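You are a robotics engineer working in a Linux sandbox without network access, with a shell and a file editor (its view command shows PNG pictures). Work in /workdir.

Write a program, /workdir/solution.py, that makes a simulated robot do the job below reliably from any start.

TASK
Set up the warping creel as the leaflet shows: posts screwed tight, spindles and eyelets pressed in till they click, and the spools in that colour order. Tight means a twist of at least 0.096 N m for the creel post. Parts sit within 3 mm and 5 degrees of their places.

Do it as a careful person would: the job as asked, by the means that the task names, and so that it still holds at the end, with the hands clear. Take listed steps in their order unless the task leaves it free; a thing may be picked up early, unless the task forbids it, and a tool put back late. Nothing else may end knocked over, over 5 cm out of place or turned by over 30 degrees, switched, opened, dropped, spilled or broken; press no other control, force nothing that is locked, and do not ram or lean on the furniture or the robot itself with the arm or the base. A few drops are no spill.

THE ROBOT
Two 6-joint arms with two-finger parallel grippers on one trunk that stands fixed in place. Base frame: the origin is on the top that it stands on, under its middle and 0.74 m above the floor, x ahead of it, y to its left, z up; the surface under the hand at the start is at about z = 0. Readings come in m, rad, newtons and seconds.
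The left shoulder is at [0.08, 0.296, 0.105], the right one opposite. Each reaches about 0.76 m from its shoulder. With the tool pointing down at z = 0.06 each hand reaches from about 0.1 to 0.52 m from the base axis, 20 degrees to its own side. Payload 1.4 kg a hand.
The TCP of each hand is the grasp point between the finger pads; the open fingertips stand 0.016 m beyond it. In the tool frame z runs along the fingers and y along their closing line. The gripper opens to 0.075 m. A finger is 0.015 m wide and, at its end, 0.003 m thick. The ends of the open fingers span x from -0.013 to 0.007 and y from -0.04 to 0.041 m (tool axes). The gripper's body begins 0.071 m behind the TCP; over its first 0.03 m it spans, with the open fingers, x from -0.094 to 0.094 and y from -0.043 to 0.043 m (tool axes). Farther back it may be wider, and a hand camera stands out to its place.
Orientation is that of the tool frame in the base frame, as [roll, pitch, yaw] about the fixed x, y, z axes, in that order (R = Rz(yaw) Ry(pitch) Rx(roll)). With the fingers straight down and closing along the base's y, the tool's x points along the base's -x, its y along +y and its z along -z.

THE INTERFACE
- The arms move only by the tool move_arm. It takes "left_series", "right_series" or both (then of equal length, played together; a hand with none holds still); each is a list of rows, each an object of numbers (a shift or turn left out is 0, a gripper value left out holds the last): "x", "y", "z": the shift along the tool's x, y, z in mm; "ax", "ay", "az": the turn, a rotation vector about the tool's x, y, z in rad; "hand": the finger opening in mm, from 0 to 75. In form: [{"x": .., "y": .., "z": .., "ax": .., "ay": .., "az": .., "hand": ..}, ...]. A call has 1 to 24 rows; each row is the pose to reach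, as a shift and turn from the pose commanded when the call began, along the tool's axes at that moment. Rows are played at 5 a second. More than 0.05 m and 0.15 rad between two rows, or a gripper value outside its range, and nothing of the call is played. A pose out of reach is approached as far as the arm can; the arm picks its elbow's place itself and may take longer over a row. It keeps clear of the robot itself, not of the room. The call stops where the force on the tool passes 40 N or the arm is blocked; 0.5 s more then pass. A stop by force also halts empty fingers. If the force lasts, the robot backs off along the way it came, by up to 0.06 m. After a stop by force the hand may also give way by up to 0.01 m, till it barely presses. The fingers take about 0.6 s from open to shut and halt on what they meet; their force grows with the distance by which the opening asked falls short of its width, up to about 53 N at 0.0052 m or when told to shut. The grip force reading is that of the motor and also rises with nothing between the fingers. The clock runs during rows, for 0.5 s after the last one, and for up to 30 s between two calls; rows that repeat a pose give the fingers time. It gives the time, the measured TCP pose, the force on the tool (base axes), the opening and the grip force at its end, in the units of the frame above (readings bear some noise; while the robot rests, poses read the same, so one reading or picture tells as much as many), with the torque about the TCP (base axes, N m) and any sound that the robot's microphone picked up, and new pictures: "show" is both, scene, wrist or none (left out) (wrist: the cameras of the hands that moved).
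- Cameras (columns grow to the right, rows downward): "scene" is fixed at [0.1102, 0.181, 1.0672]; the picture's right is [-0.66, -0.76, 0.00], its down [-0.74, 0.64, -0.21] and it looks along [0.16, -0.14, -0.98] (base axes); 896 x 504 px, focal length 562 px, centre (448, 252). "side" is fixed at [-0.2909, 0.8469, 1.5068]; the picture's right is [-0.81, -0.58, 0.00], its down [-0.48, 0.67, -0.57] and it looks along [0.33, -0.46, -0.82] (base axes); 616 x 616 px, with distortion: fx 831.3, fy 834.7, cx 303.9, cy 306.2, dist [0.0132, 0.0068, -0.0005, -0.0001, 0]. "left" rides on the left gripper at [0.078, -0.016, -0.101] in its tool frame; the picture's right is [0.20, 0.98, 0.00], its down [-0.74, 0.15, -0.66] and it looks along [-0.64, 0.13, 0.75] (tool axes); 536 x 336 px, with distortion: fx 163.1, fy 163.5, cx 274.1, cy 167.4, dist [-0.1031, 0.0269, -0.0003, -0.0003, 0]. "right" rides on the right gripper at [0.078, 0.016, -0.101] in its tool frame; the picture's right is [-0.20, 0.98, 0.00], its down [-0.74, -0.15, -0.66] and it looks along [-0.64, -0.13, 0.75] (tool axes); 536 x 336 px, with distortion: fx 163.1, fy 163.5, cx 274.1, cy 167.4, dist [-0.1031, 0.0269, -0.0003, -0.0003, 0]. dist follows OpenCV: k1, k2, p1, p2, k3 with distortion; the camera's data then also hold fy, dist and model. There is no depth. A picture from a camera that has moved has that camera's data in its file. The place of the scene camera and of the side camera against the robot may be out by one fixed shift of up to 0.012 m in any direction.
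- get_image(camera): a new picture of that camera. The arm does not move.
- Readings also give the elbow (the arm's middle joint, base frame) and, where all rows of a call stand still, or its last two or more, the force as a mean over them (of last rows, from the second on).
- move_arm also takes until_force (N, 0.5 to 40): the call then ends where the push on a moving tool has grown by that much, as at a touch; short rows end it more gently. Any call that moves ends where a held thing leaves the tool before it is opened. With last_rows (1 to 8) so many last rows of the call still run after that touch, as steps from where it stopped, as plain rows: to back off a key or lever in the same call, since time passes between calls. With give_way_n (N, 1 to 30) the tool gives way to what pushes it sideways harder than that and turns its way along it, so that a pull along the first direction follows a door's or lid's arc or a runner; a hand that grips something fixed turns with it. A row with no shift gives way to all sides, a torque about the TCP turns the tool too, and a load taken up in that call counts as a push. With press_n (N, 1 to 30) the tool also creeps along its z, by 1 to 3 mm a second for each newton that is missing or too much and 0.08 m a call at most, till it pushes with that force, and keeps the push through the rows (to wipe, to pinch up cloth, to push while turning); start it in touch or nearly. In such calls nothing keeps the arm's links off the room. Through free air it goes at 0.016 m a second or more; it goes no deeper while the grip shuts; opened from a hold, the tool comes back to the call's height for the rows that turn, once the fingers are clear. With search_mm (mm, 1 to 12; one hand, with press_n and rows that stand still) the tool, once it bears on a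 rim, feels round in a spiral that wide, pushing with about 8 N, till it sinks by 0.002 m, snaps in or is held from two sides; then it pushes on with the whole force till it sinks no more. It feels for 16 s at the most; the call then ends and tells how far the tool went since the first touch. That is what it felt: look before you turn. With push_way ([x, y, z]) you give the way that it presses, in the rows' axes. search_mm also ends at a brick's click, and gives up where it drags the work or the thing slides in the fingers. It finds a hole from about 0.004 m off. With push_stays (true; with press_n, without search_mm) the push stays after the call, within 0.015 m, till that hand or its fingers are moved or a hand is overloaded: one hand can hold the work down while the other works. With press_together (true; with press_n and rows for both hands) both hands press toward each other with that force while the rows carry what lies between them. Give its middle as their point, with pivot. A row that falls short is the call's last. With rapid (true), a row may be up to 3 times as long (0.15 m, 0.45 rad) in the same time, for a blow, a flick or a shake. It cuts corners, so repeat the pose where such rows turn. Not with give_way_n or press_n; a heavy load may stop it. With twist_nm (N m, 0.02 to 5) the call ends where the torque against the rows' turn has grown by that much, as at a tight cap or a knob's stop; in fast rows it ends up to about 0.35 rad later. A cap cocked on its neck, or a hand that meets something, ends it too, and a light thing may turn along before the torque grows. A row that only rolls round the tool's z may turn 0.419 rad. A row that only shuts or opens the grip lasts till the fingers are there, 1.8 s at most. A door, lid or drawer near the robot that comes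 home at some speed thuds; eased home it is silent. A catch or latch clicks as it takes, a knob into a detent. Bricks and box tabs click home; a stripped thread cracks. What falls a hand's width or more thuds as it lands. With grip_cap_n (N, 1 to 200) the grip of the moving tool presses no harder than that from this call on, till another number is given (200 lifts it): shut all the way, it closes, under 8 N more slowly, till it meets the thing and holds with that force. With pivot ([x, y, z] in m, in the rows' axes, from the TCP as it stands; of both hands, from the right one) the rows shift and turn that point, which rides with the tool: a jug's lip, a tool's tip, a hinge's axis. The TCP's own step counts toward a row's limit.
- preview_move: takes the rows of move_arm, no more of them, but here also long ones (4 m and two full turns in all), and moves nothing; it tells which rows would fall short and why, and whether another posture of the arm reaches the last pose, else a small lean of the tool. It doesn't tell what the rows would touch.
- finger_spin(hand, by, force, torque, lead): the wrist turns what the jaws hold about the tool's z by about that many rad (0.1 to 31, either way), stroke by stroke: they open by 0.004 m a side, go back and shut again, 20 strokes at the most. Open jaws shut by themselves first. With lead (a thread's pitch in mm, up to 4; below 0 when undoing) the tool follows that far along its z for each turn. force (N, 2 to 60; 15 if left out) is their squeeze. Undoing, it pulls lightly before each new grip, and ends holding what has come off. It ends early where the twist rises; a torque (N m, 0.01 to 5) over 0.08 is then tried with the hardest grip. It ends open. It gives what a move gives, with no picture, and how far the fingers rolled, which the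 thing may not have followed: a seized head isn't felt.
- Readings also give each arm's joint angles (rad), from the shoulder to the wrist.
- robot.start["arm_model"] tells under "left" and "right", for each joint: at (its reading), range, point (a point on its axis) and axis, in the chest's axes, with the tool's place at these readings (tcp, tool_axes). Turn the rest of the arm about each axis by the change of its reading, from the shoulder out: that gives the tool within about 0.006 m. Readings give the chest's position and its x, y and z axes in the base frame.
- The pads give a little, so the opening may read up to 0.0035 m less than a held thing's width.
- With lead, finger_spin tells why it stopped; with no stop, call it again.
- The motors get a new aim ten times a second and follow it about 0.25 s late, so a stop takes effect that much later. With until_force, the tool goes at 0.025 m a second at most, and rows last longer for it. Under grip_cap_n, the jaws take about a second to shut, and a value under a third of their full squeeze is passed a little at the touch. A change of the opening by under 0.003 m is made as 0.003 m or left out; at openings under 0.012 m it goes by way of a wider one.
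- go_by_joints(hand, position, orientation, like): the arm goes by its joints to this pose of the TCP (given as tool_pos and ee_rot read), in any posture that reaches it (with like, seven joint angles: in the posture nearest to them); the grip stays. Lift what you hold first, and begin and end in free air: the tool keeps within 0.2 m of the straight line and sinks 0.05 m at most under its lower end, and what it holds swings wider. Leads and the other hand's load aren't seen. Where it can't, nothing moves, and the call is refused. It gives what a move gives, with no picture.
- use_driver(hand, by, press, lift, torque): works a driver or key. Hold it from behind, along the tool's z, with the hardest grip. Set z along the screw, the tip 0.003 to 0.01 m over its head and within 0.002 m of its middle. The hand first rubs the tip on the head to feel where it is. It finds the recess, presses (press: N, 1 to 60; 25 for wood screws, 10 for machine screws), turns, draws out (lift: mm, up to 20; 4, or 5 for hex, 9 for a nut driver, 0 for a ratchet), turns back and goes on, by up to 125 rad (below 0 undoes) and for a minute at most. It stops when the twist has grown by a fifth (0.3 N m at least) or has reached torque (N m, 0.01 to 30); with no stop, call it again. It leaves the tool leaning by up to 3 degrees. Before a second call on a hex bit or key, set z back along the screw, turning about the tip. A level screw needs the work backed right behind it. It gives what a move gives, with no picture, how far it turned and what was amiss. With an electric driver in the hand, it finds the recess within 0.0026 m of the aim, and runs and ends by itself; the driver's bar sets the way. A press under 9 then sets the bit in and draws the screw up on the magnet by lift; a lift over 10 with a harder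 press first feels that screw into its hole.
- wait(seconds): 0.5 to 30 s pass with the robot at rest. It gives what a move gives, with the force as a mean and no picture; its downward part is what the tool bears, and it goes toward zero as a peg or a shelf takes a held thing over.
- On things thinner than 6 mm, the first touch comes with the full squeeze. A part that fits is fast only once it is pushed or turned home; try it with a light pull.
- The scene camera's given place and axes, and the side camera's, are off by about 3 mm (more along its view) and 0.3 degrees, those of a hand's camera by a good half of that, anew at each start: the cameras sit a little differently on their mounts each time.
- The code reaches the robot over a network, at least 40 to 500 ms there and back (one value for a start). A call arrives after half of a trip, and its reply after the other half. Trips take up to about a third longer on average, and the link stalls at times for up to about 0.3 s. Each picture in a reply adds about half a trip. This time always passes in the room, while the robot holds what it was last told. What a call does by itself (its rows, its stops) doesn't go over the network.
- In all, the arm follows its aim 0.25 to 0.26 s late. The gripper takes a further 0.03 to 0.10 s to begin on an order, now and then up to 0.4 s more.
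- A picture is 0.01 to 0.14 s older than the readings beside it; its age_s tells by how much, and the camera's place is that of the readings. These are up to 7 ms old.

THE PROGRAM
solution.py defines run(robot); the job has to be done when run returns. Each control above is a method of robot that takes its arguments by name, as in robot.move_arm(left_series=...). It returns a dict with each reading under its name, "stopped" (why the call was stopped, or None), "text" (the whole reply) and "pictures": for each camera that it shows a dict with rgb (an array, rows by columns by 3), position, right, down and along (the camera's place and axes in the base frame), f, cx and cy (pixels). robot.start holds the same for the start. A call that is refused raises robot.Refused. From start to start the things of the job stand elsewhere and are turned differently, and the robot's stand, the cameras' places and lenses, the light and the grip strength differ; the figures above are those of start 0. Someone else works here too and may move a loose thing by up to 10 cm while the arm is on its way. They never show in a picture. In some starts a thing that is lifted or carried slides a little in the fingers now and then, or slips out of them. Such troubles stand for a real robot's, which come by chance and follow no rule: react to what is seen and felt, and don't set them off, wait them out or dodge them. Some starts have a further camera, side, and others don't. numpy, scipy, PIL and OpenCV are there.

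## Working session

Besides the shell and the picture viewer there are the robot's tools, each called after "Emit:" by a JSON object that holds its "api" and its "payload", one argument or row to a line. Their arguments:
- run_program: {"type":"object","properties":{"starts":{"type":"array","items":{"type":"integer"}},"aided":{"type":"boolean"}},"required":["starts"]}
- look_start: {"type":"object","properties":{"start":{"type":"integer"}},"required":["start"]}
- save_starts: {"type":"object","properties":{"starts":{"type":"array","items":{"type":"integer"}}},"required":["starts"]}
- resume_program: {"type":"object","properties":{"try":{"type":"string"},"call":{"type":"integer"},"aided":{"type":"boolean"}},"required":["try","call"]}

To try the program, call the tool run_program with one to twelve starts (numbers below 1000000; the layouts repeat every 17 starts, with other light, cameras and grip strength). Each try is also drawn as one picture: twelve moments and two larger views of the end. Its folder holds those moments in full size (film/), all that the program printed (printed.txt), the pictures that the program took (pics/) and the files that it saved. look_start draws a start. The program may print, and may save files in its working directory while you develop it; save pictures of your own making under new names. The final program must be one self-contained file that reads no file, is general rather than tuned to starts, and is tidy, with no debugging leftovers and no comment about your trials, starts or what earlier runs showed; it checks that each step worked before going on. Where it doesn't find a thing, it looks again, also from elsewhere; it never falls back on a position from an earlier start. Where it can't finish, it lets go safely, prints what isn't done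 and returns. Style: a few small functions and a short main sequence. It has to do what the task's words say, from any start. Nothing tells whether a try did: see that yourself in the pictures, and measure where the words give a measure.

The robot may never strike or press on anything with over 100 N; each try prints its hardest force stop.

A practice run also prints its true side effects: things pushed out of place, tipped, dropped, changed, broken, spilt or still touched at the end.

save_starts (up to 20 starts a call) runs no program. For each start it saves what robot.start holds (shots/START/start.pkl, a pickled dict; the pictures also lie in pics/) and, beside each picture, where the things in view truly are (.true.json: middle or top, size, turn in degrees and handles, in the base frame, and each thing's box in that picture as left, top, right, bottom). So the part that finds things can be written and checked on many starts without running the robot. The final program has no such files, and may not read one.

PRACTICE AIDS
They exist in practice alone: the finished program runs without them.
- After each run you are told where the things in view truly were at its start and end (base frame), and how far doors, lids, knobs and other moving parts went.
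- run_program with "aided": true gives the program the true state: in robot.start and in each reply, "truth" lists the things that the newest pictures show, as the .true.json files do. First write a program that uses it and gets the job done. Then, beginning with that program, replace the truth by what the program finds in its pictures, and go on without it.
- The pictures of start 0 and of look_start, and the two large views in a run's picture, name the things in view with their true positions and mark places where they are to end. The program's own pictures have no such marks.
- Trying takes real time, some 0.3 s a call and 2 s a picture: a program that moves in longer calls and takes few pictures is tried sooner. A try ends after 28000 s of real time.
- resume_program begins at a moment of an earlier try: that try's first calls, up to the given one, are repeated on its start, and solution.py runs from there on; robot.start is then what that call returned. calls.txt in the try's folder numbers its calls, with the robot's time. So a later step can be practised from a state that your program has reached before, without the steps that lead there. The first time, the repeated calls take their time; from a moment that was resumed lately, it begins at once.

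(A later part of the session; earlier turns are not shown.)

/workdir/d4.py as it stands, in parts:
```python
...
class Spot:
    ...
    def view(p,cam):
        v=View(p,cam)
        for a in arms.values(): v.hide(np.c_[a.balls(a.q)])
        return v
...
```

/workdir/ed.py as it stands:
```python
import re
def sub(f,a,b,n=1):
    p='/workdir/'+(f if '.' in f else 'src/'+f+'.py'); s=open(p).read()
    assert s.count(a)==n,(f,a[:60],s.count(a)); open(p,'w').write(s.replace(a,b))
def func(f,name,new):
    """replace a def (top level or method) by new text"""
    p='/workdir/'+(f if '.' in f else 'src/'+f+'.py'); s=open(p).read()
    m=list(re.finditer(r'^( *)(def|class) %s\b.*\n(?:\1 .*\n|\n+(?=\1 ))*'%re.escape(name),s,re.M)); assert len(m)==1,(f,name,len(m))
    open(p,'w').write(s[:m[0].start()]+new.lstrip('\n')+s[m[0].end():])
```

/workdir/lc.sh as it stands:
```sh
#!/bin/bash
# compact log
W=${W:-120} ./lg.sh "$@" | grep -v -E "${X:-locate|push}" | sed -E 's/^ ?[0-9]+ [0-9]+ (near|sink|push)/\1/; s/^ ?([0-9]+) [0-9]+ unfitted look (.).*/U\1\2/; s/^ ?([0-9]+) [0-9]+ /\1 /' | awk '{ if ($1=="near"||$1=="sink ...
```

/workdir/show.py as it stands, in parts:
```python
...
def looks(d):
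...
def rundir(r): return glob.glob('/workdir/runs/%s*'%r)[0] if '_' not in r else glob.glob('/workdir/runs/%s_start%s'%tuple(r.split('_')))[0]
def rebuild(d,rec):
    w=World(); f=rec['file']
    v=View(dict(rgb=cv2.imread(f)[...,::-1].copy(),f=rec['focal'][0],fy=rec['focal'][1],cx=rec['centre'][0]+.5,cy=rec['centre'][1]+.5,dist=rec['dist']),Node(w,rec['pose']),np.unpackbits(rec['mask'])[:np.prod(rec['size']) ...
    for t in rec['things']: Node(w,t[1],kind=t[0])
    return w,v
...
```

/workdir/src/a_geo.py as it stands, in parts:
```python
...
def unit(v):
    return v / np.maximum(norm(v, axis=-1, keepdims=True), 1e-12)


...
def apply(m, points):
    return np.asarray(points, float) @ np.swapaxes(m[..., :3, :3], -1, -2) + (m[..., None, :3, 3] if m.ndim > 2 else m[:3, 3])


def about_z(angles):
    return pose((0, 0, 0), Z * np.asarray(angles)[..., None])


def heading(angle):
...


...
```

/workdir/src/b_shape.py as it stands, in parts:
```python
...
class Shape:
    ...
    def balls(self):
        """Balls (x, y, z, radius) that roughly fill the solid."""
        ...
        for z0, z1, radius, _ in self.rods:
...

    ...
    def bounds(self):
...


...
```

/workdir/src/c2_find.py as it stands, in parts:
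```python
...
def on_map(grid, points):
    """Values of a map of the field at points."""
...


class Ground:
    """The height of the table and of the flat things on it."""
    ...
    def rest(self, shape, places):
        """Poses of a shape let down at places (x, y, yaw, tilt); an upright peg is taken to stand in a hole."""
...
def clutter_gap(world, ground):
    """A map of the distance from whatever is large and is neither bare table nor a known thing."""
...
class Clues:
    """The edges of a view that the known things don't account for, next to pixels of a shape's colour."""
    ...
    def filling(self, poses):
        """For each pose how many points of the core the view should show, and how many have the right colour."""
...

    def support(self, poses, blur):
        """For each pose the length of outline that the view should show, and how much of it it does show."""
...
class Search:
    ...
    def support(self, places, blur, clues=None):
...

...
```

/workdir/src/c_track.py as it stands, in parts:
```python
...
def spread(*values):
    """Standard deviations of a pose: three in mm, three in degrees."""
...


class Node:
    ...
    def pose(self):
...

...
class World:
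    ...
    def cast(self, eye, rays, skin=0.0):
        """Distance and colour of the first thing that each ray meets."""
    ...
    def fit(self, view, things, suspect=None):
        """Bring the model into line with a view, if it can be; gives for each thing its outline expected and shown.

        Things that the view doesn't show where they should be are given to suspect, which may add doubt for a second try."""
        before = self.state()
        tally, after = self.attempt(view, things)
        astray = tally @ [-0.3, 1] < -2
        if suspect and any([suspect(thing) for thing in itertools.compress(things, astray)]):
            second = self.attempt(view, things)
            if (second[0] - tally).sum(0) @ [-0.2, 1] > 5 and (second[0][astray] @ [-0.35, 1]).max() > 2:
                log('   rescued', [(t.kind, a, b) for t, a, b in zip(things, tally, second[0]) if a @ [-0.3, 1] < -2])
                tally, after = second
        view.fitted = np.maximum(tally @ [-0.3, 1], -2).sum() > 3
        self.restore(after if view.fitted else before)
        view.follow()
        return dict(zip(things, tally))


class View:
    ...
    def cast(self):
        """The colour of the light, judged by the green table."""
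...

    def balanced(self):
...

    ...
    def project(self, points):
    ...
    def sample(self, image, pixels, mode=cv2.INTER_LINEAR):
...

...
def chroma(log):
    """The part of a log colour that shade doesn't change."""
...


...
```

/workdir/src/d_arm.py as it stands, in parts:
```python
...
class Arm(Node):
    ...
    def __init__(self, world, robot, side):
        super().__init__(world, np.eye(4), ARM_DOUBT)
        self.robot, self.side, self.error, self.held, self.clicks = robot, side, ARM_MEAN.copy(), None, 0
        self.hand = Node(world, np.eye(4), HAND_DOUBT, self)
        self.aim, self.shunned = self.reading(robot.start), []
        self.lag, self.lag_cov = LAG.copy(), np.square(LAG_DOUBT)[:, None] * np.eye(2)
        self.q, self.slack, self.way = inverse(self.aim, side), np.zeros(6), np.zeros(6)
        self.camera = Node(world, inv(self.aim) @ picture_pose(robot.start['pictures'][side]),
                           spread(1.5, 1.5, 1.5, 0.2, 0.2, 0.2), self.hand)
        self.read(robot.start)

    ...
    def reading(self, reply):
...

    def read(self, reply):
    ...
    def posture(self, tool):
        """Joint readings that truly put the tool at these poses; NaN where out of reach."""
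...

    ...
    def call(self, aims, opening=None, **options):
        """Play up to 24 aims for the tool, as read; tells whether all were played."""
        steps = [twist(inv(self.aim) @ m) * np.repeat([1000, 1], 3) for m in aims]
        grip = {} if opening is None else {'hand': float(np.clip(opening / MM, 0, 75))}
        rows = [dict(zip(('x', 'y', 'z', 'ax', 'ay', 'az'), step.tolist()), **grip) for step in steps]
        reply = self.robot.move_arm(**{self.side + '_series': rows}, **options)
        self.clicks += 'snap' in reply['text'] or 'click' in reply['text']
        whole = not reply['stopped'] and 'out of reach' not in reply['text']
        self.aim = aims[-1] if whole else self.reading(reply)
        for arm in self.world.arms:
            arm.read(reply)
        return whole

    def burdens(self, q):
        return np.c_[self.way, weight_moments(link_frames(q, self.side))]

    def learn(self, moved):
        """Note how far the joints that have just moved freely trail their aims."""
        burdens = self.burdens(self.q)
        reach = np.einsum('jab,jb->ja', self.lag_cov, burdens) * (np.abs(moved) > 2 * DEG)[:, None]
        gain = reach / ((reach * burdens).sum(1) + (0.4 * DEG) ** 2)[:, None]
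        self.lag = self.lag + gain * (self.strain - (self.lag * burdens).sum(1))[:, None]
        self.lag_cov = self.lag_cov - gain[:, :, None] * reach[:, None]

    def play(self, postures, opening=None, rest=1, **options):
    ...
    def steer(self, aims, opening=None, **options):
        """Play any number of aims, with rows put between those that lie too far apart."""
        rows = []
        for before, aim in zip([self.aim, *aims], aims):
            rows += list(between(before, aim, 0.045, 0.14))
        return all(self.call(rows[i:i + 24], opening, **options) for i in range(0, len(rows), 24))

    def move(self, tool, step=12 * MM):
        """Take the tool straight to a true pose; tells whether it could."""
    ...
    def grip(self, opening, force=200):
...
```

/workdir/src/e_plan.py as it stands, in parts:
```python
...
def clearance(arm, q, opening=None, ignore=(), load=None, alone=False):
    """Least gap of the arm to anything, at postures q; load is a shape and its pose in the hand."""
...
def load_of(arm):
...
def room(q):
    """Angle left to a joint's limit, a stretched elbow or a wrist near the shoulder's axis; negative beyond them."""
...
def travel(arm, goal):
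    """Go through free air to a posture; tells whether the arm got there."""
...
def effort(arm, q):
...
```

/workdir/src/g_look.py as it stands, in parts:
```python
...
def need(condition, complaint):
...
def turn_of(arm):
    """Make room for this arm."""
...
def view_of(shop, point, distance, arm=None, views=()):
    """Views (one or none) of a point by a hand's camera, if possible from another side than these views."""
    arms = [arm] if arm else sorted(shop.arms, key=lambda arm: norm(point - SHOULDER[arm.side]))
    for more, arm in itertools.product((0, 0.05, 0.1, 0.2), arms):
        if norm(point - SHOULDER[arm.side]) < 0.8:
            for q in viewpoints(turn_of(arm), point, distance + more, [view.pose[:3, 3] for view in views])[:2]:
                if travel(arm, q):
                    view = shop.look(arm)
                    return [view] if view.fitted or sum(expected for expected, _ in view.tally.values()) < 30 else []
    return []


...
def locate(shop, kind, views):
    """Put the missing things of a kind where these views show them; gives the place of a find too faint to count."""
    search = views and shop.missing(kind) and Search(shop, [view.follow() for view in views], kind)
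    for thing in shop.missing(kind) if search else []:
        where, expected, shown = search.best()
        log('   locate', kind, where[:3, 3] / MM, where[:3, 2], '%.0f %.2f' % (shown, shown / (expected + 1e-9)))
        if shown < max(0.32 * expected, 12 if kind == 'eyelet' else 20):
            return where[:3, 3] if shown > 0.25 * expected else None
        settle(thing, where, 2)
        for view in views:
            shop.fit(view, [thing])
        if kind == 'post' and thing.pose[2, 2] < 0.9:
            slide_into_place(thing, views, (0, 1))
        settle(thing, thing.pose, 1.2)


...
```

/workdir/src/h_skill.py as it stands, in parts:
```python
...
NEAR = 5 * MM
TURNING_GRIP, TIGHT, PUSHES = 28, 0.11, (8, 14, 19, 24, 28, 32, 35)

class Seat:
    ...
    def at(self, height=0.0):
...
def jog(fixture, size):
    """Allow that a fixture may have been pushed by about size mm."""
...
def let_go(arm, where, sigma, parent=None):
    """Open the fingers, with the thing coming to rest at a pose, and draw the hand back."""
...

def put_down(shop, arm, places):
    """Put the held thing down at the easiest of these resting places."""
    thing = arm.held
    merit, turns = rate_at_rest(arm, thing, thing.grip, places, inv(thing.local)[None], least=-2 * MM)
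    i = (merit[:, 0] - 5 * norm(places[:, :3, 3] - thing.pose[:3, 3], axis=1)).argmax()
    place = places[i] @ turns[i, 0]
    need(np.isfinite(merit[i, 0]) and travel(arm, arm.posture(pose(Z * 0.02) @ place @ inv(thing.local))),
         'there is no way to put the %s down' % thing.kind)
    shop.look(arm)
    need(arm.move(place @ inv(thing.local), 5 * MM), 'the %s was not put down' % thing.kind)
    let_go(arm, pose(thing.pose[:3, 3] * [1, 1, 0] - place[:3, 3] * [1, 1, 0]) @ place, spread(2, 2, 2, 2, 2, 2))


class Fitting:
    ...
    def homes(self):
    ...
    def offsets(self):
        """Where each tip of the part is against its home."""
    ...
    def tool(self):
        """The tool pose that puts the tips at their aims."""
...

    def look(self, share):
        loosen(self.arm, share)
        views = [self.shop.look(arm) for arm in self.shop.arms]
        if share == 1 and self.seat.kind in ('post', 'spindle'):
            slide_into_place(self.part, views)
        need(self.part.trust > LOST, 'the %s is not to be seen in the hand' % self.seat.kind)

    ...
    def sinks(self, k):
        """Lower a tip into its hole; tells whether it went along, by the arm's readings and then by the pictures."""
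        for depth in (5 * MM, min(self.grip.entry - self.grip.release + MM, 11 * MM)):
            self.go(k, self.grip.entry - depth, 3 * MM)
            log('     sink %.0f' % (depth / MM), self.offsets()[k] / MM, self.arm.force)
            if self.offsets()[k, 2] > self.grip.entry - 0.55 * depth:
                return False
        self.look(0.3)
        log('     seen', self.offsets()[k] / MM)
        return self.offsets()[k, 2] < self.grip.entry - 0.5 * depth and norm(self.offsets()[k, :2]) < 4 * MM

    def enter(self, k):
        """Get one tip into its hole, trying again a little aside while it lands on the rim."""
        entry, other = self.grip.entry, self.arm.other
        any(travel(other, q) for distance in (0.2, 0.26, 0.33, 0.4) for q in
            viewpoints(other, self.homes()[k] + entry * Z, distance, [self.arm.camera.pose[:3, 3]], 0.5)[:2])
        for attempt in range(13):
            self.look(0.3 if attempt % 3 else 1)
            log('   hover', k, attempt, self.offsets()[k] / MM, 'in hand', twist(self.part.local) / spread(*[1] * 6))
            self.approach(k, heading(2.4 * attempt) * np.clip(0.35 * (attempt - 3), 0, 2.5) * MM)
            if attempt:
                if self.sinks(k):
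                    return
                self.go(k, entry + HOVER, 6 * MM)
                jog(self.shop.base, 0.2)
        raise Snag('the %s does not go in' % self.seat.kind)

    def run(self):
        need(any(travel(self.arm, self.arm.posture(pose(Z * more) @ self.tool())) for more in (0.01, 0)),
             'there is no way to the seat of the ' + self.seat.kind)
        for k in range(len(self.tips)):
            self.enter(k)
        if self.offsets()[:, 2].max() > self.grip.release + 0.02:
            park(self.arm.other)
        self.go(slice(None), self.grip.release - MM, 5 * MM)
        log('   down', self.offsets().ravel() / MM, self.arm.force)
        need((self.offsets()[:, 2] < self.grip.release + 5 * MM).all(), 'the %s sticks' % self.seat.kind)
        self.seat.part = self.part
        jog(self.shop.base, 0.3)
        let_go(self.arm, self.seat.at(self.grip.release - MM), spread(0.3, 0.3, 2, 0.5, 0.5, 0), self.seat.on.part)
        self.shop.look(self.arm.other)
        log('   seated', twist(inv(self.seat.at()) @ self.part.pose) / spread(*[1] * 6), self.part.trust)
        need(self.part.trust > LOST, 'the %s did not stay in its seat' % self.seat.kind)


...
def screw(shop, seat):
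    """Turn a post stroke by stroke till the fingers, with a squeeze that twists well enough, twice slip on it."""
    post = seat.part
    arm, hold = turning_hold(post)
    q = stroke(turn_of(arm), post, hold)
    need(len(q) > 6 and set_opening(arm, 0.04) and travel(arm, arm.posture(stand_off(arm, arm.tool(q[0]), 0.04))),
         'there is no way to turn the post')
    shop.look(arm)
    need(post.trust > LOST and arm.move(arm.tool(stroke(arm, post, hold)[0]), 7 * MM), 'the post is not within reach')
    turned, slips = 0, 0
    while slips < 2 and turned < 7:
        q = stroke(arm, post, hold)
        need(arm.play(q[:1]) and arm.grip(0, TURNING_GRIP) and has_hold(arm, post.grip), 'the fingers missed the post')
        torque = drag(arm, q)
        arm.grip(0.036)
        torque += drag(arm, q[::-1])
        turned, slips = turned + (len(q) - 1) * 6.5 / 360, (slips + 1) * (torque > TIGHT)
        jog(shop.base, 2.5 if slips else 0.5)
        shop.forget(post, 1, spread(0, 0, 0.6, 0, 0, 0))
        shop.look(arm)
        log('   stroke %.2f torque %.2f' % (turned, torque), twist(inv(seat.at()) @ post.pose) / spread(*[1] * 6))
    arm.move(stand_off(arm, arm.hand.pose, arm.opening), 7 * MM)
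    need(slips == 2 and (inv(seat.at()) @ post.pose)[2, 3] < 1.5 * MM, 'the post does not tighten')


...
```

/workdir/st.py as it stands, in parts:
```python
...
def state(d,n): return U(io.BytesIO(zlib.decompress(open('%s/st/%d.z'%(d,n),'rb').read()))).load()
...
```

View /workdir/v/m.png

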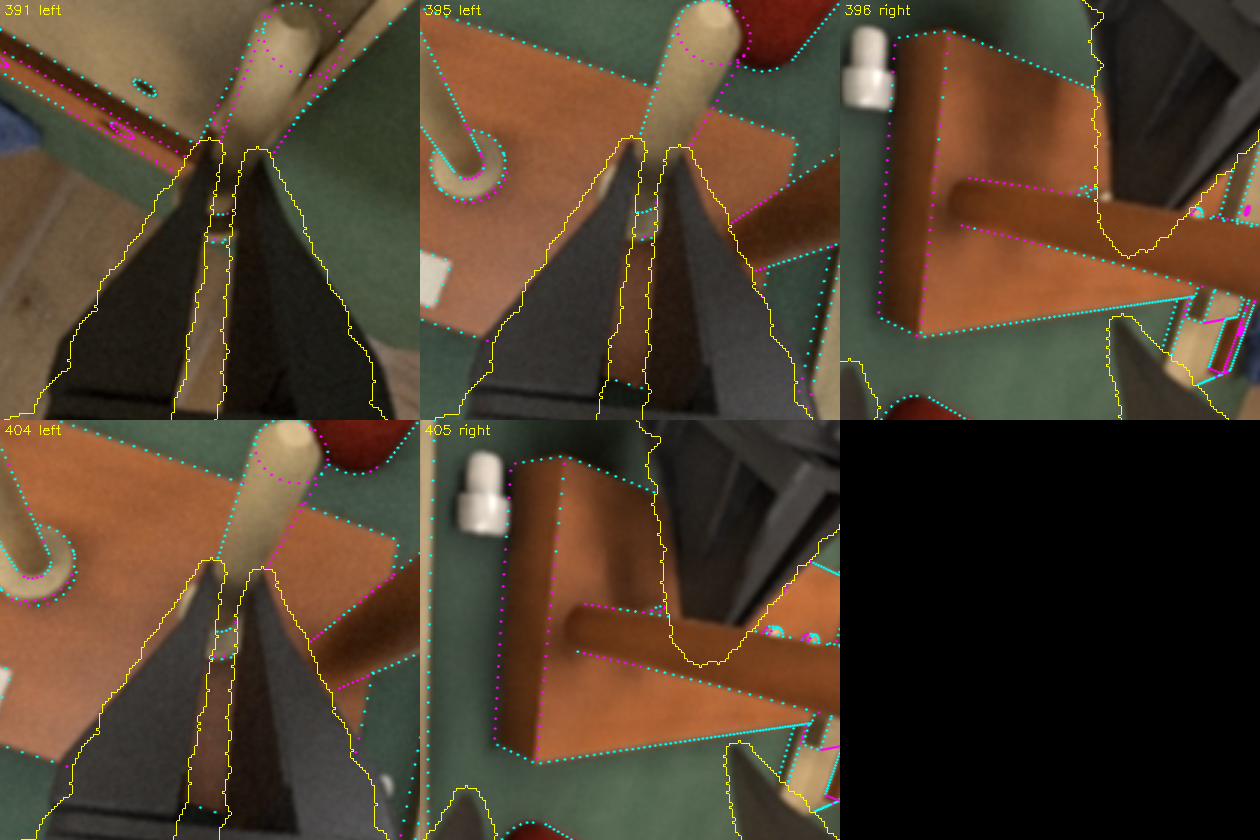

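```bash
cd /workdir; export OMP_NUM_THREADS=1; cat src/c2_find.py; ./lc.sh 021_45 1180 1300 | tail -12; X=zzz ./lc.sh 021_39 0 200 | grep -i -E "yellow|SNAG" | head -12
```

```text
from c_track import *

# ---------------------------------------------------------------- finding things in pictures

COLOURS = ('blue', 'red', 'yellow', 'white')
UPRIGHT, LYING, UPSIDE_DOWN = (0, 0), (90 * DEG, 7 * DEG), (180 * DEG, 0)
# The tilts (with their spread) at which a kind of thing may be met.
STANCES = {'leaflet': [(30 * DEG, 0.3 * DEG)], 'post': [UPRIGHT, UPRIGHT, LYING], 'spindle': [LYING, LYING, LYING, UPRIGHT],
           'eyelet': [LYING, LYING, LYING, UPRIGHT, UPSIDE_DOWN], **dict.fromkeys(COLOURS, [UPRIGHT, UPRIGHT, LYING])}
FIELD = np.array([[-0.05, -0.65], [0.68, 1.0]])
CELL = 5 * MM
GRID = np.stack(np.meshgrid(*(np.arange(lo + CELL / 2, hi, CELL) for lo, hi in FIELD.T), [0]), -1)[:, :, 0]
RIVALS = TINTS[[COLOUR[name] for name in ('table', 'cherry', 'birch', 'china', 'blue', 'red', 'yellow')]]


def in_field(points):
    return ((points[..., :2] > FIELD[0]) & (points[..., :2] < FIELD[1])).all(-1)


def bare_table(view):
    """The cells of the grid at which a view shows the bare table."""
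    pixels = view.project(GRID)
    return view.shows(pixels) & (view.sample(view.table(), pixels, cv2.INTER_NEAREST) > 0)


def on_map(grid, points):
    """Values of a map of the field at points."""
    size = np.array(grid.shape[::-1])
    cell = np.clip((points[..., :2] - FIELD[0]) / (FIELD[1] - FIELD[0]) * size, 0, size - 1).astype(int)
    return grid[cell[..., 1], cell[..., 0]]


class Ground:
    """The height of the table and of the flat things on it."""

    def __init__(self, world):
        self.heights = np.zeros(np.rint((FIELD[1] - FIELD[0]) / MM).astype(int)[::-1], np.float32)
        tops = [apply(thing.pose, [(lo[0], lo[1], hi[2]), (hi[0], lo[1], hi[2]), hi, (lo[0], hi[1], hi[2])])
                for thing in world.things if thing.pose[2, 2] > 0.99 for lo, hi in thing.shape.boxes]
        for top in sorted((top for top in tops if top[0, 2] < 0.06), key=lambda top: top[0, 2]):
            cv2.fillConvexPoly(self.heights, np.rint((top[:, :2] - FIELD[0]) / MM).astype(np.int32), float(top[:, 2].mean()))

    def at(self, points):
        return on_map(self.heights, points)

    def rest(self, shape, places):
        """Poses of a shape let down at places (x, y, yaw, tilt); an upright peg is taken to stand in a hole."""
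        m = pose(places[:, :3] * [1, 1, 0], Z * places[:, 2:3]) @ pose((0, 0, 0), Y * places[:, 3:4])
        if shape.rods:
            z, radius = np.array([(z, r) for z0, z1, r, _ in shape.rods for z in np.linspace(z0, z1, 5)]).T
            axis = apply(m, z[:, None] * Z)
            m[:, 2, 3] = (self.at(axis) + radius * np.abs(np.sin(places[:, 3:4])) - axis[..., 2]).max(1)
        m[:, 2, 3] = np.where(np.cos(places[:, 3]) > 0.8, self.at(places), m[:, 2, 3])
        return m


def clutter_gap(world, ground):
    """A map of the distance from whatever is large and is neither bare table nor a known thing."""
    eye = np.array([0.3, 0.2, 50])
    covered = world.cast(eye, unit(GRID - eye).reshape(-1, 3))[0].reshape(world.bare.shape) < norm(GRID - eye, axis=2) - MM
    other = ~(world.bare | covered | (ground.at(GRID) > 0))
    large = cv2.morphologyEx(other.astype(np.uint8), cv2.MORPH_OPEN, cv2.getStructuringElement(cv2.MORPH_ELLIPSE, (12, 12)))
    return cv2.distanceTransform(1 - large, cv2.DIST_L2, 3) * CELL


class Clues:
    """The edges of a view that the known things don't account for, next to pixels of a shape's colour."""

    def __init__(self, world, view, shape):
        self.view, self.shape, size = view, shape, view.mask.shape[::-1]
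        grid = np.stack(np.meshgrid(*(np.arange(1.5, n, 4) for n in size)), -1)
        rays = view.rays(grid)
        depth, colour = world.cast(view.pose[:3, 3], rays)
        depth = np.minimum(depth, 9)
        self.depth, within, paper = (cv2.resize(a.reshape(grid.shape[:2]).astype(np.float32), size) for a in
                                     (depth, in_field(view.pose[:3, 3] + rays * depth[:, None]), colour == COLOUR['label']))
        self.known = view.mask | (paper > 0.1)
        self.explain(world, world.seen)
        self.table, bare, smooth = np.zeros_like(view.mask), view.table() * (within > 0.5), view.balanced()
        if bare.any():
            cv2.fillConvexPoly(self.table, cv2.convexHull(cv2.findNonZero(bare)), 1)
        self.table = cv2.dilate(self.table, np.ones((25, 25))) * (within > 0.5)
        tint, light = chroma(smooth), smooth.mean(2) - LEVELS[shape.colour].mean()
        own, *others = (np.square(tint - each) @ np.ones(3, np.float32) for each in (TINTS[shape.colour], *RIVALS))
        vivid = float(norm(TINTS[shape.colour]))
        self.likeness = np.exp(-0.5 * (own / (0.13 + 0.3 * vivid) ** 2 + np.maximum(own - np.min(others, 0), 0) / 0.2 ** 2
                                       + np.minimum(light + 0.45, 0) ** 2 / (0.15 + 0.8 * vivid) ** 2)) * (paper < 0.1)
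        dx, dy = (cv2.Scharr(view.log, -1, *order) / 32 for order in ((1, 0), (0, 1)))
        field = np.stack([(dx * dx - dy * dy).sum(2), 2 * (dx * dy).sum(2)], -1) / ((dx * dx + dy * dy).sum(2) + 0.07 ** 2)[..., None]
        field *= (cv2.dilate(self.likeness, np.ones((5, 5))) * (self.known == 0))[..., None]
        self.field, self.blur = field, None

    def explain(self, world, things):
        """Rule out the edges of these things as clues."""
        if things:
            edges = Edges(world, self.view, things)
            for pixel, normal, length in zip(edges.pixels, edges.normal, edges.length):
                ends = np.rint(pixel + np.outer([-0.6, 0.6], normal[::-1] * [1, -1]) * length).astype(int)
                cv2.line(self.known, tuple(ends[0]), tuple(ends[1]), 1, 2)

    def blurred(self, blur):
        if blur != self.blur:
            self.blur, self.soft = blur, np.clip(cv2.GaussianBlur(self.field, (0, 0), blur) * (0.75 + 0.6 * blur), -1, 1)
        return self.soft

    def sees(self, points, pixels):
        behind = norm(points - self.view.pose[:3, 3], axis=-1) - self.view.sample(self.depth, pixels)
        return self.view.shows(pixels) & (behind < 0.008)

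    def filling(self, poses):
        """For each pose how many points of the core the view should show, and how many have the right colour."""
        points = apply(poses, self.shape.core)
        pixels = self.view.project(points)
        shown = self.sees(points, pixels)
        return np.stack([shown.sum(1), (shown * np.minimum(2 * self.view.sample(self.likeness, pixels), 1)).sum(1)])

    def support(self, poses, blur):
        """For each pose the length of outline that the view should show, and how much of it it does show."""
        view, rows, out = self.view, self.shape.sketch, np.zeros((2, len(poses)))
        inside = view.shows(view.project(apply(poses, rows[::9, :3]))).any(1)
        poses = poses[inside]
        eye = np.einsum('nji,nj->ni', poses[:, :3, :3], view.pose[:3, 3] - poses[:, :3, 3])
        if self.shape.rods:
            poses, eye = poses @ about_z(np.arctan2(eye[:, 1], eye[:, 0])), np.c_[norm(eye[:, :2], axis=1), 0 * eye[:, 0], eye[:, 2]]
        sight = eye[:, None] - rows[:, :3]
        faces = np.stack([(sight * rows[:, 6:9]).sum(2), (sight * rows[:, 9:12]).sum(2)]) / norm(sight, axis=2)
        facing = (faces.max(0) > 0.12) * np.where((faces.min(0) > 0.2) & bool(self.shape.rods), 0.4, 1)
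        points = apply(poses, rows[:, :3])
        pixels = view.project(points)
        along = view.project(apply(poses, rows[:, :3] + rows[:, 3:6])) - pixels
        length = norm(along, axis=2) + 1e-6
        c, s = np.moveaxis(along, -1, 0) / length
        field, fresh = view.sample(self.blurred(blur), pixels), view.sample(self.known, pixels, cv2.INTER_NEAREST) == 0
        response = field[..., 0] * (s * s - c * c) - field[..., 1] * 2 * c * s
        if self.shape.rods:
            across = unit(view.project(apply(poses, rows[:, :3] + MM * (rows[:, 6:9] + rows[:, 9:12]))) - pixels) * (0.8 + blur)
            step = view.sample(self.likeness, pixels - across) - view.sample(self.likeness, pixels + across)
            response = np.maximum(response, np.minimum(1.3 * step, 1) - 0.2)
        weight = facing * self.sees(points, pixels) * np.minimum(length, 6) / 6
        out[:, inside] = (weight * np.where(fresh, 1, 0.5)).sum(1), (weight * fresh * response).sum(1)
        return out

    def guesses(self, ground, stances, rng, n=3000):
        """Places (x, y, yaw, tilt, its spread) at which a piece of the shape's outline would lie on an edge of the view."""
        view, field = self.view, self.blurred(1.5)
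        odds = (np.square(field).sum(2) * self.table).ravel().astype(float) + 1e-12
        row, column = np.unravel_index(rng.choice(len(odds), n, p=odds / odds.sum()), self.table.shape)
        pixels, angle = np.c_[column, row].astype(float), np.arctan2(*field[row, column].T[::-1]) / 2 + np.pi / 2
        rays, beside = (r / np.maximum(-r[:, 2:], 0.05) for r in (view.rays(pixels), view.rays(pixels + heading(angle)[:, :2])))
        tilt, sway = np.array(stances)[rng.integers(len(stances), size=n)].T
        tilt = tilt + sway * rng.normal(size=n)
        piece = self.shape.sketch[rng.integers(len(self.shape.sketch), size=n)]
        tangent = np.einsum('nij,nj->ni', pose((0, 0, 0), Y * tilt[:, None])[:, :3, :3], piece[:, 3:6])
        yaw = np.arctan2(*(beside - rays).T[1::-1]) - np.arctan2(*tangent.T[1::-1]) + np.pi * rng.integers(2, size=n)
        places = np.c_[view.pose[:2, 3] + rays[:, :2] * view.pose[2, 3], yaw, tilt, sway]
        for _ in range(2):
            points = apply(ground.rest(self.shape, places), piece[:, None, :3])[:, 0]
            places[:, :2] += view.pose[:2, 3] + rays[:, :2] * (view.pose[2, 3] - points[:, 2:]) - points[:, :2]
        return places


class Search:
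    """A search in some views for things of a kind that aren't yet known."""

    def __init__(self, world, views, kind, keep=48):
        self.world, self.shape, self.ground = world, SHAPES[kind], Ground(world)
        self.clues = [Clues(world, view, self.shape) for view in views]
        self.plain = np.clip(clutter_gap(world, self.ground) / 0.035, 0.15, 1)
        self.rng, (lo, hi) = world.rng, self.shape.bounds
        self.ends, self.size = np.array([lo, hi]) * (Z if self.shape.rods else 1), norm(hi - lo)
        seeds = []
        for clue in self.clues:
            places = clue.guesses(self.ground, STANCES.get(kind, [UPRIGHT]), self.rng)
            seeds.append(self.choose(places, keep, 1.5, [clue]))
        self.places = np.vstack(seeds)
        for blur, step, share in ((3, 5, 2), (3, 3.5, 1), (1.5, 2.5, 1), (1.5, 1.5, 0.7), (0.7, 1, 0.5), (0.7, 0.5, 0.5)):
            self.places = self.choose(self.places, int(share * keep), blur)
            for _ in range(3):
                self.improve(blur, step * MM)

    def support(self, places, blur, clues=None):
        poses = self.ground.rest(self.shape, places)
        support = sum(clue.support(poses, blur) for clue in clues or self.clues)
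        if self.shape.rods:
            shown, right = sum(clue.filling(poses) for clue in self.clues)
            support[1] *= (0.3 + 0.7 * right / (shown + 1)) * on_map(self.plain, places)
        return support

    def merit(self, places, *arguments):
        return np.where(in_field(places), [-0.25, 1] @ self.support(places, *arguments), -np.inf)

    def choose(self, places, n, *arguments):
        """The best places, no two of them alike."""
        marks, chosen = apply(self.ground.rest(self.shape, places), self.ends), []
        for i in np.argsort(-self.merit(places, *arguments))[:12 * n]:
            if len(chosen) < n and (norm(marks[chosen] - marks[i], axis=2).max(1) > 0.008 + 0.08 * self.size).all():
                chosen.append(i)
        return places[chosen]

    def improve(self, blur, step, n=8):
        tries, rng = np.repeat(self.places[:, None], n, 1), self.rng
        slide = heading(tries[:, 1, 2] + np.pi / 2 * rng.integers(2, size=len(tries)))[:, :2]
        tries[:, 1, :2] += slide * rng.normal(size=(len(tries), 1)) * 0.15 * self.size
        moves = rng.normal(size=tries.shape) * step * (np.arange(n) > 1)[:, None]
        tries[..., :3] += moves[..., :3] * [1, 1, 1.5 / self.size]
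        tries[..., 3] += moves[..., 3] * 200 * tries[..., 4]
        self.places = tries[np.arange(len(tries)), self.merit(tries.reshape(-1, 5), blur).reshape(-1, n).argmax(1)]

    def best(self):
        """The likeliest pose that is left, with the outline that the views should show of it and do show."""
        for clue in self.clues:
            clue.explain(self.world, [thing for thing in self.world.things if thing.shape is self.shape])
        poses, merit = self.ground.rest(self.shape, self.places), self.merit(self.places, 0.7)
        if self.shape.rods:
            for thing in self.world.seen:
                merit[(thing.shape.distance(apply(inv(thing.pose) @ poses, self.shape.core[-3:])) < -MM).any(1)] = -np.inf
        i = merit.argmax()
        return poses[i], *self.support(self.places[i:i + 1], 0.7)[:, 0] * np.isfinite(merit[i])

1182 hover 0 11 [1.4 -2.4 26.6] in hand [-6.8 0.1 13.6 0.0 143.6 -0.1] | near [0.4 1.8 19.8] | sink 5 [1.5 2.5 15.4] [1.5 -2.9 4.6]
1187 hover 0 12 [1.9 2.9 25.8] in hand [-6.7 0.2 13.7 0.0 144.4 -0.1] | near [-2.0 -0.3 19.7] | sink 5 [-0.9 -1.3 12.9] [2.3 -2.4 2.8]
1190 SNAG the eyelet does not go in
1190 Traceback (most recent call last):
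1190 CHECKPOINT x cpu 215
1194 end cpu 216

19 locate yellow [304.2 -79.5 8.0] [0.0 0.0 1.0] 24 0.28
21 locate yellow [-14.6 613.4 0.0] [0.0 0.0 1.0] 0 0.00
26 locate yellow [303.8 -78.8 8.0] [0.0 0.0 1.0] 26 0.25
32 locate yellow [303.2 -80.0 8.0] [0.0 0.0 1.0] 41 0.28
38 locate yellow [303.5 -79.7 8.0] [0.0 0.0 1.0] 57 0.30
46 locate yellow [304.0 -80.2 8.0] [0.0 0.0 1.0] 47 0.26
52 locate yellow [304.7 -79.7 8.0] [0.0 0.0 1.0] 48 0.27
57 locate yellow [304.7 -79.7 8.0] [0.0 0.0 1.0] 47 0.30
64 locate yellow [304.4 -78.1 8.0] [0.0 0.0 1.0] 42 0.28
66 locate yellow [304.3 -79.7 8.0] [0.0 0.0 1.0] 47 0.31
74 locate yellow [645.5 105.0 24.0] [1.0 0.1 0] 0 0.00
80 locate yellow [-4.0 -494.7 20.9] [0.7 -0.6 0.4] 0 0.00
```

```bash
cd /workdir; export OMP_NUM_THREADS=1; cat st.py; python show.py 021_39 24-38 -z 304,-80,40 -w 60 -k 3 -c 4 -r 1
```

```text
"""load the state before look n of a run, with its picture"""
import sys,pickle,zlib,io; sys.path[:0]=['/workdir','/workdir/src']
from show import *
from h_skill import *
np.set_printoptions(precision=1,suppress=True,linewidth=170)
class U(pickle.Unpickler):
    def persistent_load(s,p): return SHAPES[p[1]] if p[0]=='shape' else p[1].astype(float) if p[0]=='cov' else dict(text=p[1]) if p[0]=='reply' else None
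def state(d,n): return U(io.BytesIO(zlib.decompress(open('%s/st/%d.z'%(d,n),'rb').read()))).load()
def picture(rec): return dict(rgb=cv2.imread(rec['file'])[...,::-1].copy(),f=rec['focal'][0],fy=rec['focal'][1],cx=rec['centre'][0]+.5,cy=rec['centre'][1]+.5,dist=rec['dist'])
def relook(s,rec): return s.look(None if rec['name']=='scene' else s.arms[rec['name']=='right'],picture(rec))
26 left True bas:23/55 spi:91/133 spo:70/102 lab:9/12 lea:11/32 rai:39/59 pos:13/26 pos:12/26 blu:10/17 red:11/16
29 right True spo:86/107 lea:13/31 blu:15/24 red:17/25
32 right True bas:47/74 spi:18/26 spo:93/131 lab:3/4 lea:27/75 blu:11/20 red:10/16
35 right True spo:87/119 lea:19/54 blu:12/21 red:14/22
38 left True bas:43/57 spi:52/65 spo:72/98 lab:12/15 lea:45/68 rai:49/56 pos:35/65 pos:21/34 blu:14/23 red:17/23
```

View /workdir/v/m.png

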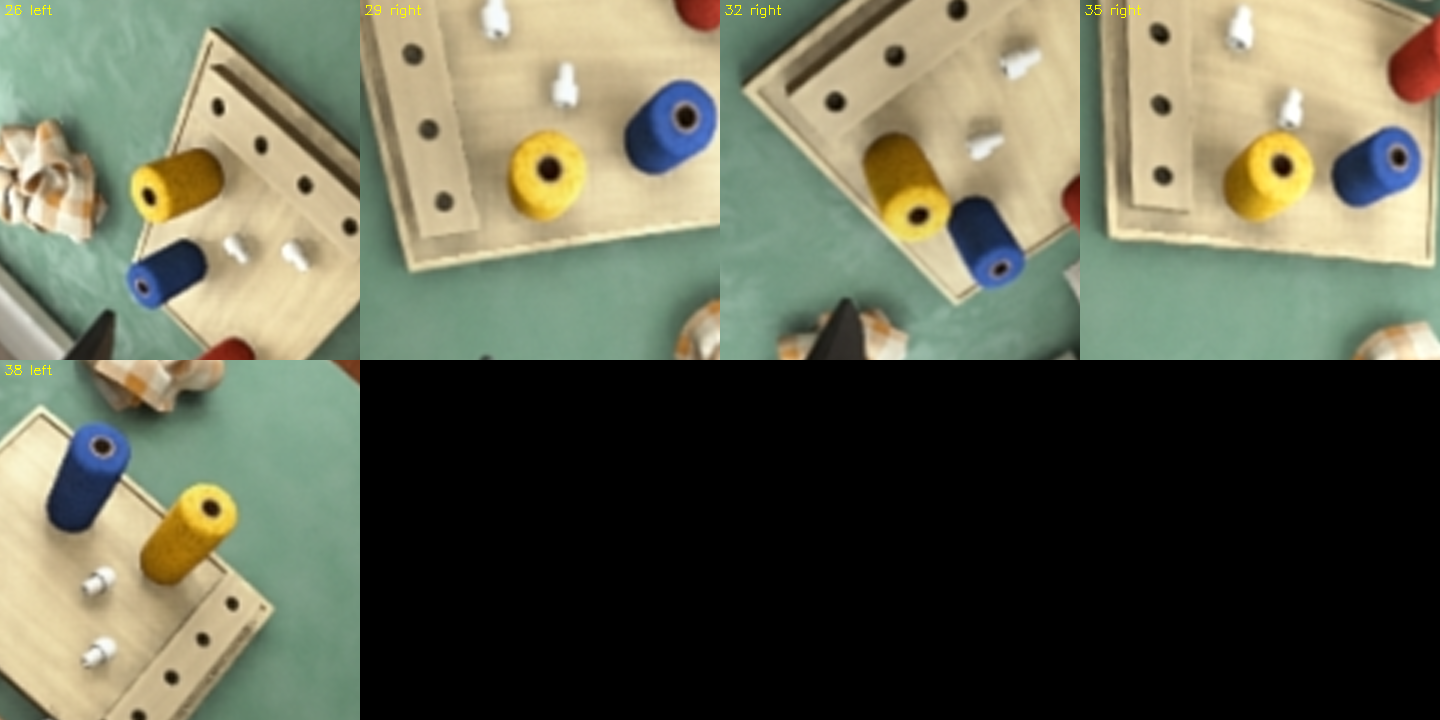

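```bash
cd /workdir; export OMP_NUM_THREADS=1; cat > t1.py <<'E'
from st import *
d=rundir('021_39'); L={r['n']:r for r in looks(d)}
s=state(d,38); views=[]
for n in (26,29,32,35,38):
    w,v=rebuild(d,L[n]); v.camera=None; views.append(v)
g=Ground(s); pl=np.array([[.3036,-.0797,0,0,0]]); P=g.rest(SHAPES['yellow'],pl)
print('plain',on_map(clutter_gap(s,g),pl))
for v in views:
    c=Clues(s,v,SHAPES['yellow']); px=v.project(apply(P,SHAPES['yellow'].core))
    print(c.support(P,.7).ravel(),c.filling(P).ravel(),(v.sample(chroma(v.balanced()),px)[0].mean(0)*100).round(),v.sample(c.likeness,px).round(2).tolist(),v.cast.round(2).tolist())
print(TINTS[COLOUR['yellow']]*100,TINTS[COLOUR['birch']]*100)
E
python t1.py
```

```text
plain [0.2]
[18.6  9.6] [3. 2.] [  66.   41. -106.] [[0.9800000190734863, 0.9300000071525574, 0.009999999776482582]] [0.25, 0.20999999344348907, 0.23000000417232513]
[19.5  6.1] [3.  0.3] [ 35.  23. -58.] [[0.0, 0.17000000178813934, 0.0]] [0.3400000035762787, 0.3100000023841858, 0.3499999940395355]
[21.8 11.8] [3. 2.] [  70.   37. -107.] [[0.9399999976158142, 0.9100000262260437, 0.009999999776482582]] [0.36000001430511475, 0.3400000035762787, 0.38999998569488525]
[21.6  8.3] [3. 2.] [ 54.  33. -87.] [[0.7400000095367432, 0.9800000190734863, 0.0]] [0.38999998569488525, 0.3700000047683716, 0.4099999964237213]
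[21.8  9.7] [3.  2.7] [  69.   45. -114.] [[0.9700000286102295, 0.9200000166893005, 0.36000001430511475]] [0.17000000178813934, 0.11999999731779099, 0.14000000059604645]
[  73.5   44.3 -117.9] [ 20.2   5.5 -25.7]
```

```bash
cd /workdir; export OMP_NUM_THREADS=1; cat > p1.py <<'E'
from ed import *
# --- resync after stops
sub('d_arm',"self.aim, self.shunned = self.reading(robot.start), []","self.aim, self.adrift, self.shunned = self.reading(robot.start), False, []")
sub('d_arm',"""        for arm in self.world.arms:
            arm.read(reply)
        return whole
""","""        for arm in self.world.arms:
            arm.adrift |= not whole
            arm.read(reply)
        return whole

    def take_aim(self):
        \"\"\"After a stop the robot's aim is not known exactly: give it a new one, the pose at which the arm stands.\"\"\"
        position, orientation, like = (list(self.reply[self.side + name]) for name in ('_tool_pos', '_ee_rot', '_joint angles'))
        try:
            reply = self.robot.go_by_joints(hand=self.side, position=position, orientation=orientation, like=like)
        except self.robot.Refused:
            return
        self.aim, self.adrift = self.reading(self.reply), bool(reply['stopped'])
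        self.read(reply)
""")
sub('d_arm',"""        rows = []
        for before, aim in zip([self.aim, *aims], aims):""","""        if self.adrift:
            self.take_aim()
        rows = []
        for before, aim in zip([self.aim, *aims], aims):""")
# --- rescue needs more evidence
sub('c_track',"(second[0][astray] @ [-0.35, 1]).max() > 2:","(second[0][astray] @ [-0.35, 1]).max() > 4.5:")
# --- viewpoints
func('e_plan','viewpoints','''def hidden(arm, points, eyes):
    """For each eye the share of the points that things or the other arm hide from it."""
    (centres, radii), count = arm.other.balls(arm.other.q), 0
    for point in points:
        rays = unit(eyes - point)
        along = np.maximum(rays @ (centres - point).T, 0)
        behind_arm = np.square(centres - point).sum(1) - along ** 2 < (radii + 0.06 * along + 2 * MM) ** 2
        count = count + (behind_arm.any(1) | (arm.world.cast(point, rays)[0] < norm(eyes - point, axis=1)))
    return count / len(points)


def viewpoints(arm, points, distances, others, sideways=False):
    """Free postures, the best first, from which the hand's camera sees points, and from another side than other eyes."""
    rng, n, target = arm.world.rng, 2500, points[0]
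    lean, away = rng.uniform(0.5, 1.55, n) if sideways else 0.7 * np.sqrt(rng.uniform(0, 1, n)), rng.uniform(*distances, n)
    eye = pose(target, heading(rng.uniform(0, 2 * np.pi, n)) * lean[:, None]) @ about_z(rng.uniform(0, 2 * np.pi, n)) @ pose(Z * away[:, None])
    aside = rng.normal([-0.4, 0, 0], [0.06, 0.3 if sideways else 0.1, 0], (n, 3))
    q = arm.posture(eye @ DOWN @ pose((0, 0, 0), aside) @ inv(arm.camera.local))
    good = np.flatnonzero(room(q) > 0.08)[:400 if sideways else 120]
    good = good[[gap > TRANSIT for i in range(0, len(good), 100) for gap in clearance(arm, q[good[i:i + 100]], load=load_of(arm))]]
    rays = eye[good, :3, 2]
    cost = 0.2 * effort(arm, q[good]) + 4 * hidden(arm, points, eye[good, :3, 3]) + 8 * away[good] + (1 - rays[:, 2]) * (not sideways)
    for other in others:
        cost += 3 * np.maximum((0.95 if sideways else 0.45) - norm(np.cross(rays, unit(other - target)), axis=1), 0)
    return q[good[np.argsort(cost)]]
''')
sub('g_look',"""            for q in viewpoints(turn_of(arm), point, distance + more, [view.pose[:3, 3] for view in views])[:2]:""",
"""            for q in viewpoints(turn_of(arm), [point + 0.02 * Z], [distance + more - 0.02] * 2, [view.pose[:3, 3] for view in views])[:2]:""")
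sub('h_skill',"""        entry, other = self.grip.entry, self.arm.other
        any(travel(other, q) for distance in (0.2, 0.26, 0.33, 0.4) for q in
            viewpoints(other, self.homes()[k] + entry * Z, distance, [self.arm.camera.pose[:3, 3]], 0.5)[:2])
        for attempt in range(13):
""","""        entry = self.grip.entry
        for attempt in range(13):
            if attempt % 6 == 0:
                self.watch(k)
""")
sub('h_skill',"""    def look(self, share):""","""    def watch(self, k):
        \"\"\"Bring the other hand's camera to where it sees a tip well, from another side than before.\"\"\"
        other, ring = self.arm.other, 7 * MM * heading(np.arange(4) * np.pi / 2)
        points = apply(self.part.pose, self.tips[k]) + np.vstack([0 * Z, ring, ring + 8 * MM * Z, 0.03 * Z, 0.06 * Z])
        eyes = [arm.camera.pose[:3, 3] for arm in (self.arm, other)][:1 + bool(self.misses[k])]
        any(travel(other, q) for q in viewpoints(other, points, (0.16, 0.38), eyes, sideways=True)[:6])

    def look(self, share):""")
# --- sinking and letting go
sub('h_skill',"""            if self.offsets()[k, 2] > self.grip.entry - 0.55 * depth:
                return False""","""            if self.offsets()[k, 2] > self.grip.entry - 1.2 * MM - 0.3 * depth:
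                return False""")
sub('h_skill',"self.offsets()[k, 2] < self.grip.entry - 0.5 * depth and","self.offsets()[k, 2] < self.grip.entry - 4 * MM and")
sub('h_skill',"""        need((self.offsets()[:, 2] < self.grip.release + 5 * MM).all(), 'the %s sticks' % self.seat.kind)
        self.seat.part = self.part
        jog(self.shop.base, 0.3)
        let_go(self.arm, self.seat.at(self.grip.release - MM), spread(0.3, 0.3, 2, 0.5, 0.5, 0), self.seat.on.part)""",
"""        need((self.offsets()[:, 2] < self.grip.entry - 3 * MM).all(), 'the %s sticks' % self.seat.kind)
        self.seat.part = self.part
        jog(self.shop.base, 0.3)
        let_go(self.arm, self.seat.at(self.grip.release - MM), spread(0.3, 0.3, 2, 0.5, 0.5, 0), self.seat.on.part)""")
# --- screw
sub('h_skill',"while slips < 2 and turned < 7:","while (slips < 2 or turned < THREAD_TURNS) and turned < 2 * THREAD_TURNS:")
sub('h_skill',"need(slips == 2 and (inv(seat.at()) @ post.pose)[2, 3] < 1.5 * MM, 'the post does not tighten')","need(slips >= 2, 'the post does not tighten')")
sub('h_skill',"TURNING_GRIP, TIGHT, PUSHES = 28, 0.11, ","TURNING_GRIP, TIGHT, THREAD_TURNS, PUSHES = 28, 0.11, 4.4, ")
# --- put_down
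func('h_skill','put_down','''def put_down(shop, arm, places):
    """Put the held thing down at the easiest of these resting places."""
    thing = arm.held
    merit, turns = rate_at_rest(arm, thing, thing.grip, places, inv(thing.local)[None], least=-2 * MM)
    order = np.argsort(5 * norm(places[:, :3, 3] - thing.pose[:3, 3], axis=1) - merit[:, 0])[:min(np.isfinite(merit).sum(), 5)]
    place = next((m for m in places[order] @ turns[order, 0] if travel(arm, arm.posture(pose(Z * 0.02) @ m @ inv(thing.local)))), None)
    need(place is not None, 'there is no way to put the %s down' % thing.kind)
    shop.look(arm)
    need(arm.move(place @ inv(thing.local), 5 * MM), 'the %s was not put down' % thing.kind)
    let_go(arm, pose(thing.pose[:3, 3] * [1, 1, 0] - place[:3, 3] * [1, 1, 0]) @ place, spread(2, 2, 2, 2, 2, 2))
''')
sub('g_look',"if shown < max(0.32 * expected, 12 if kind == 'eyelet' else 20):","if shown < max((0.15 if kind in COLOURS[:3] else 0.32) * expected, 12 if kind == 'eyelet' else 20):")
E
PYTHONPATH=. python p1.py; cat > t2.py <<'E'
from st import *
import time
for run,n in (('021_45',784),('021_45',872),('021_45',960),('021_45',395),('021_45',257),('021_45',1129)):
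    d=rundir(run); s=state(d,n); arm=[a for a in s.arms if a.held][0]; other=arm.other
    for a in s.arms: a.adrift=False
    part=arm.held; tip=apply(part.pose,Z*part.shape.bounds[0,2]); ring=7*MM*heading(np.arange(4)*np.pi/2)
    pts=tip+np.vstack([0*Z,ring,ring+8*MM*Z,.03*Z,.06*Z]); t=time.time()
    Q=viewpoints(other,pts,(.16,.38),[arm.camera.pose[:3,3]],True); t=time.time()-t
    print(run,n,part.kind,arm.side,'tip',tip/MM,'holder ray',unit(arm.camera.pose[:3,3]-tip),len(Q),'%.1fs'%t,'old',hidden(other,pts,other.camera.pose[None,:3,3]))
    for q in Q[:3]:
        e=(other.tool(q)@other.camera.local)[:3,3]; print('   ',unit(e-tip),'%.3f'%norm(e-tip),'hid %.2f'%hidden(other,pts,e[None])[0],q/DEG)
E
python t2.py
```

```text
021_45 784 eyelet left tip [366.5 230.4 224.2] holder ray [-0.9  0.  -0.5] 88 0.1s old [0.8]
    [ 0.4 -0.9  0.1] 0.205 hid 0.45 [ 45.8  13.3  12.9 -31.3 -32.8 -52.8]
    [ 0.5 -0.9  0.2] 0.194 hid 0.45 [ 42.5  32.1 -39.2  51.3 -60.8 -87.1]
    [ 0.4 -0.9  0. ] 0.251 hid 0.36 [ 35.9  16.7  24.6 -61.9 -53.2 -51.7]
021_45 872 eyelet left tip [365.9 229.6 223.7] holder ray [-0.9 -0.5 -0.2] 28 0.1s old [0.9]
    [ 0.4 -0.9  0.1] 0.327 hid 0.36 [  26.    20.7  -19.4   56.2  -68.  -109.8]
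    [-0.2 -1.   0.2] 0.265 hid 0.45 [ 40.7  29.  -44.8  63.9  -9.1   7.7]
    [ 0.5 -0.8  0.1] 0.268 hid 0.55 [ 31.3  21.   -1.7 -23.  -61.8 -41.1]
021_45 960 eyelet right tip [366.9 230.5 229.7] holder ray [-0.9  0.1 -0.5] 5 0.0s old [0.8]
    [-0.5  0.8  0.2] 0.232 hid 0.55 [ 34.7 -11.9   1.7  63.8  47.8  44.2]
    [-0.1  0.7  0.7] 0.201 hid 0.73 [ 41.8  -8.6  15.5  73.1  46.7 -96.7]
    [-0.1  0.5  0.8] 0.240 hid 0.82 [ -3.5 -14.6 -19.2  71.5  28.3  98.8]
021_45 395 spindle left tip [346.6  53.   54.5] holder ray [-0.3  0.   1. ] 36 0.1s old [1.]
    [ 0.4 -0.9  0.3] 0.258 hid 0.36 [ 20.3  31.5 -19.8  67.2 -52.7 -70.3]
    [-0.6 -0.8  0.1] 0.303 hid 0.27 [ 18.4 -31.8  63.7   7.  -27.3  15.1]
    [-0.4 -0.8  0.4] 0.368 hid 0.36 [ -2.9  -7.4  31.1  56.2 -70.5  -7.3]
021_45 257 spindle left tip [345.6 243.   59.3] holder ray [-0.8 -0.6  0.2] 5 0.1s old [0.3]
    [ 0.  -0.9  0.5] 0.349 hid 0.18 [ 40.9  43.8 -60.8  79.1 -13.4 -21.9]
    [-0.5 -0.9  0.2] 0.372 hid 0.18 [ 67.3 -21.1  49.7  -3.1   4.9 -10.7]
    [-0.2 -0.5  0.8] 0.327 hid 0.73 [ 38.7  18.1  -8.3  33.6 -29.4  82.4]
021_45 1129 eyelet left tip [394.1 200.2 224.1] holder ray [-0.2  0.   1. ] 13 0.1s old [0.7]
    [ 0.  -1.   0.1] 0.339 hid 0.36 [ 25.4 -12.1  34.1 -32.3 -27.7 -25.1]
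    [ 0.3 -1.   0.2] 0.316 hid 0.45 [ 25.5  28.2 -44.4  81.6 -62.6 -98.8]
    [-0.1 -1.   0. ] 0.333 hid 0.45 [ 17.7  23.3 -17.7  41.2 -66.5  -0.5]
```

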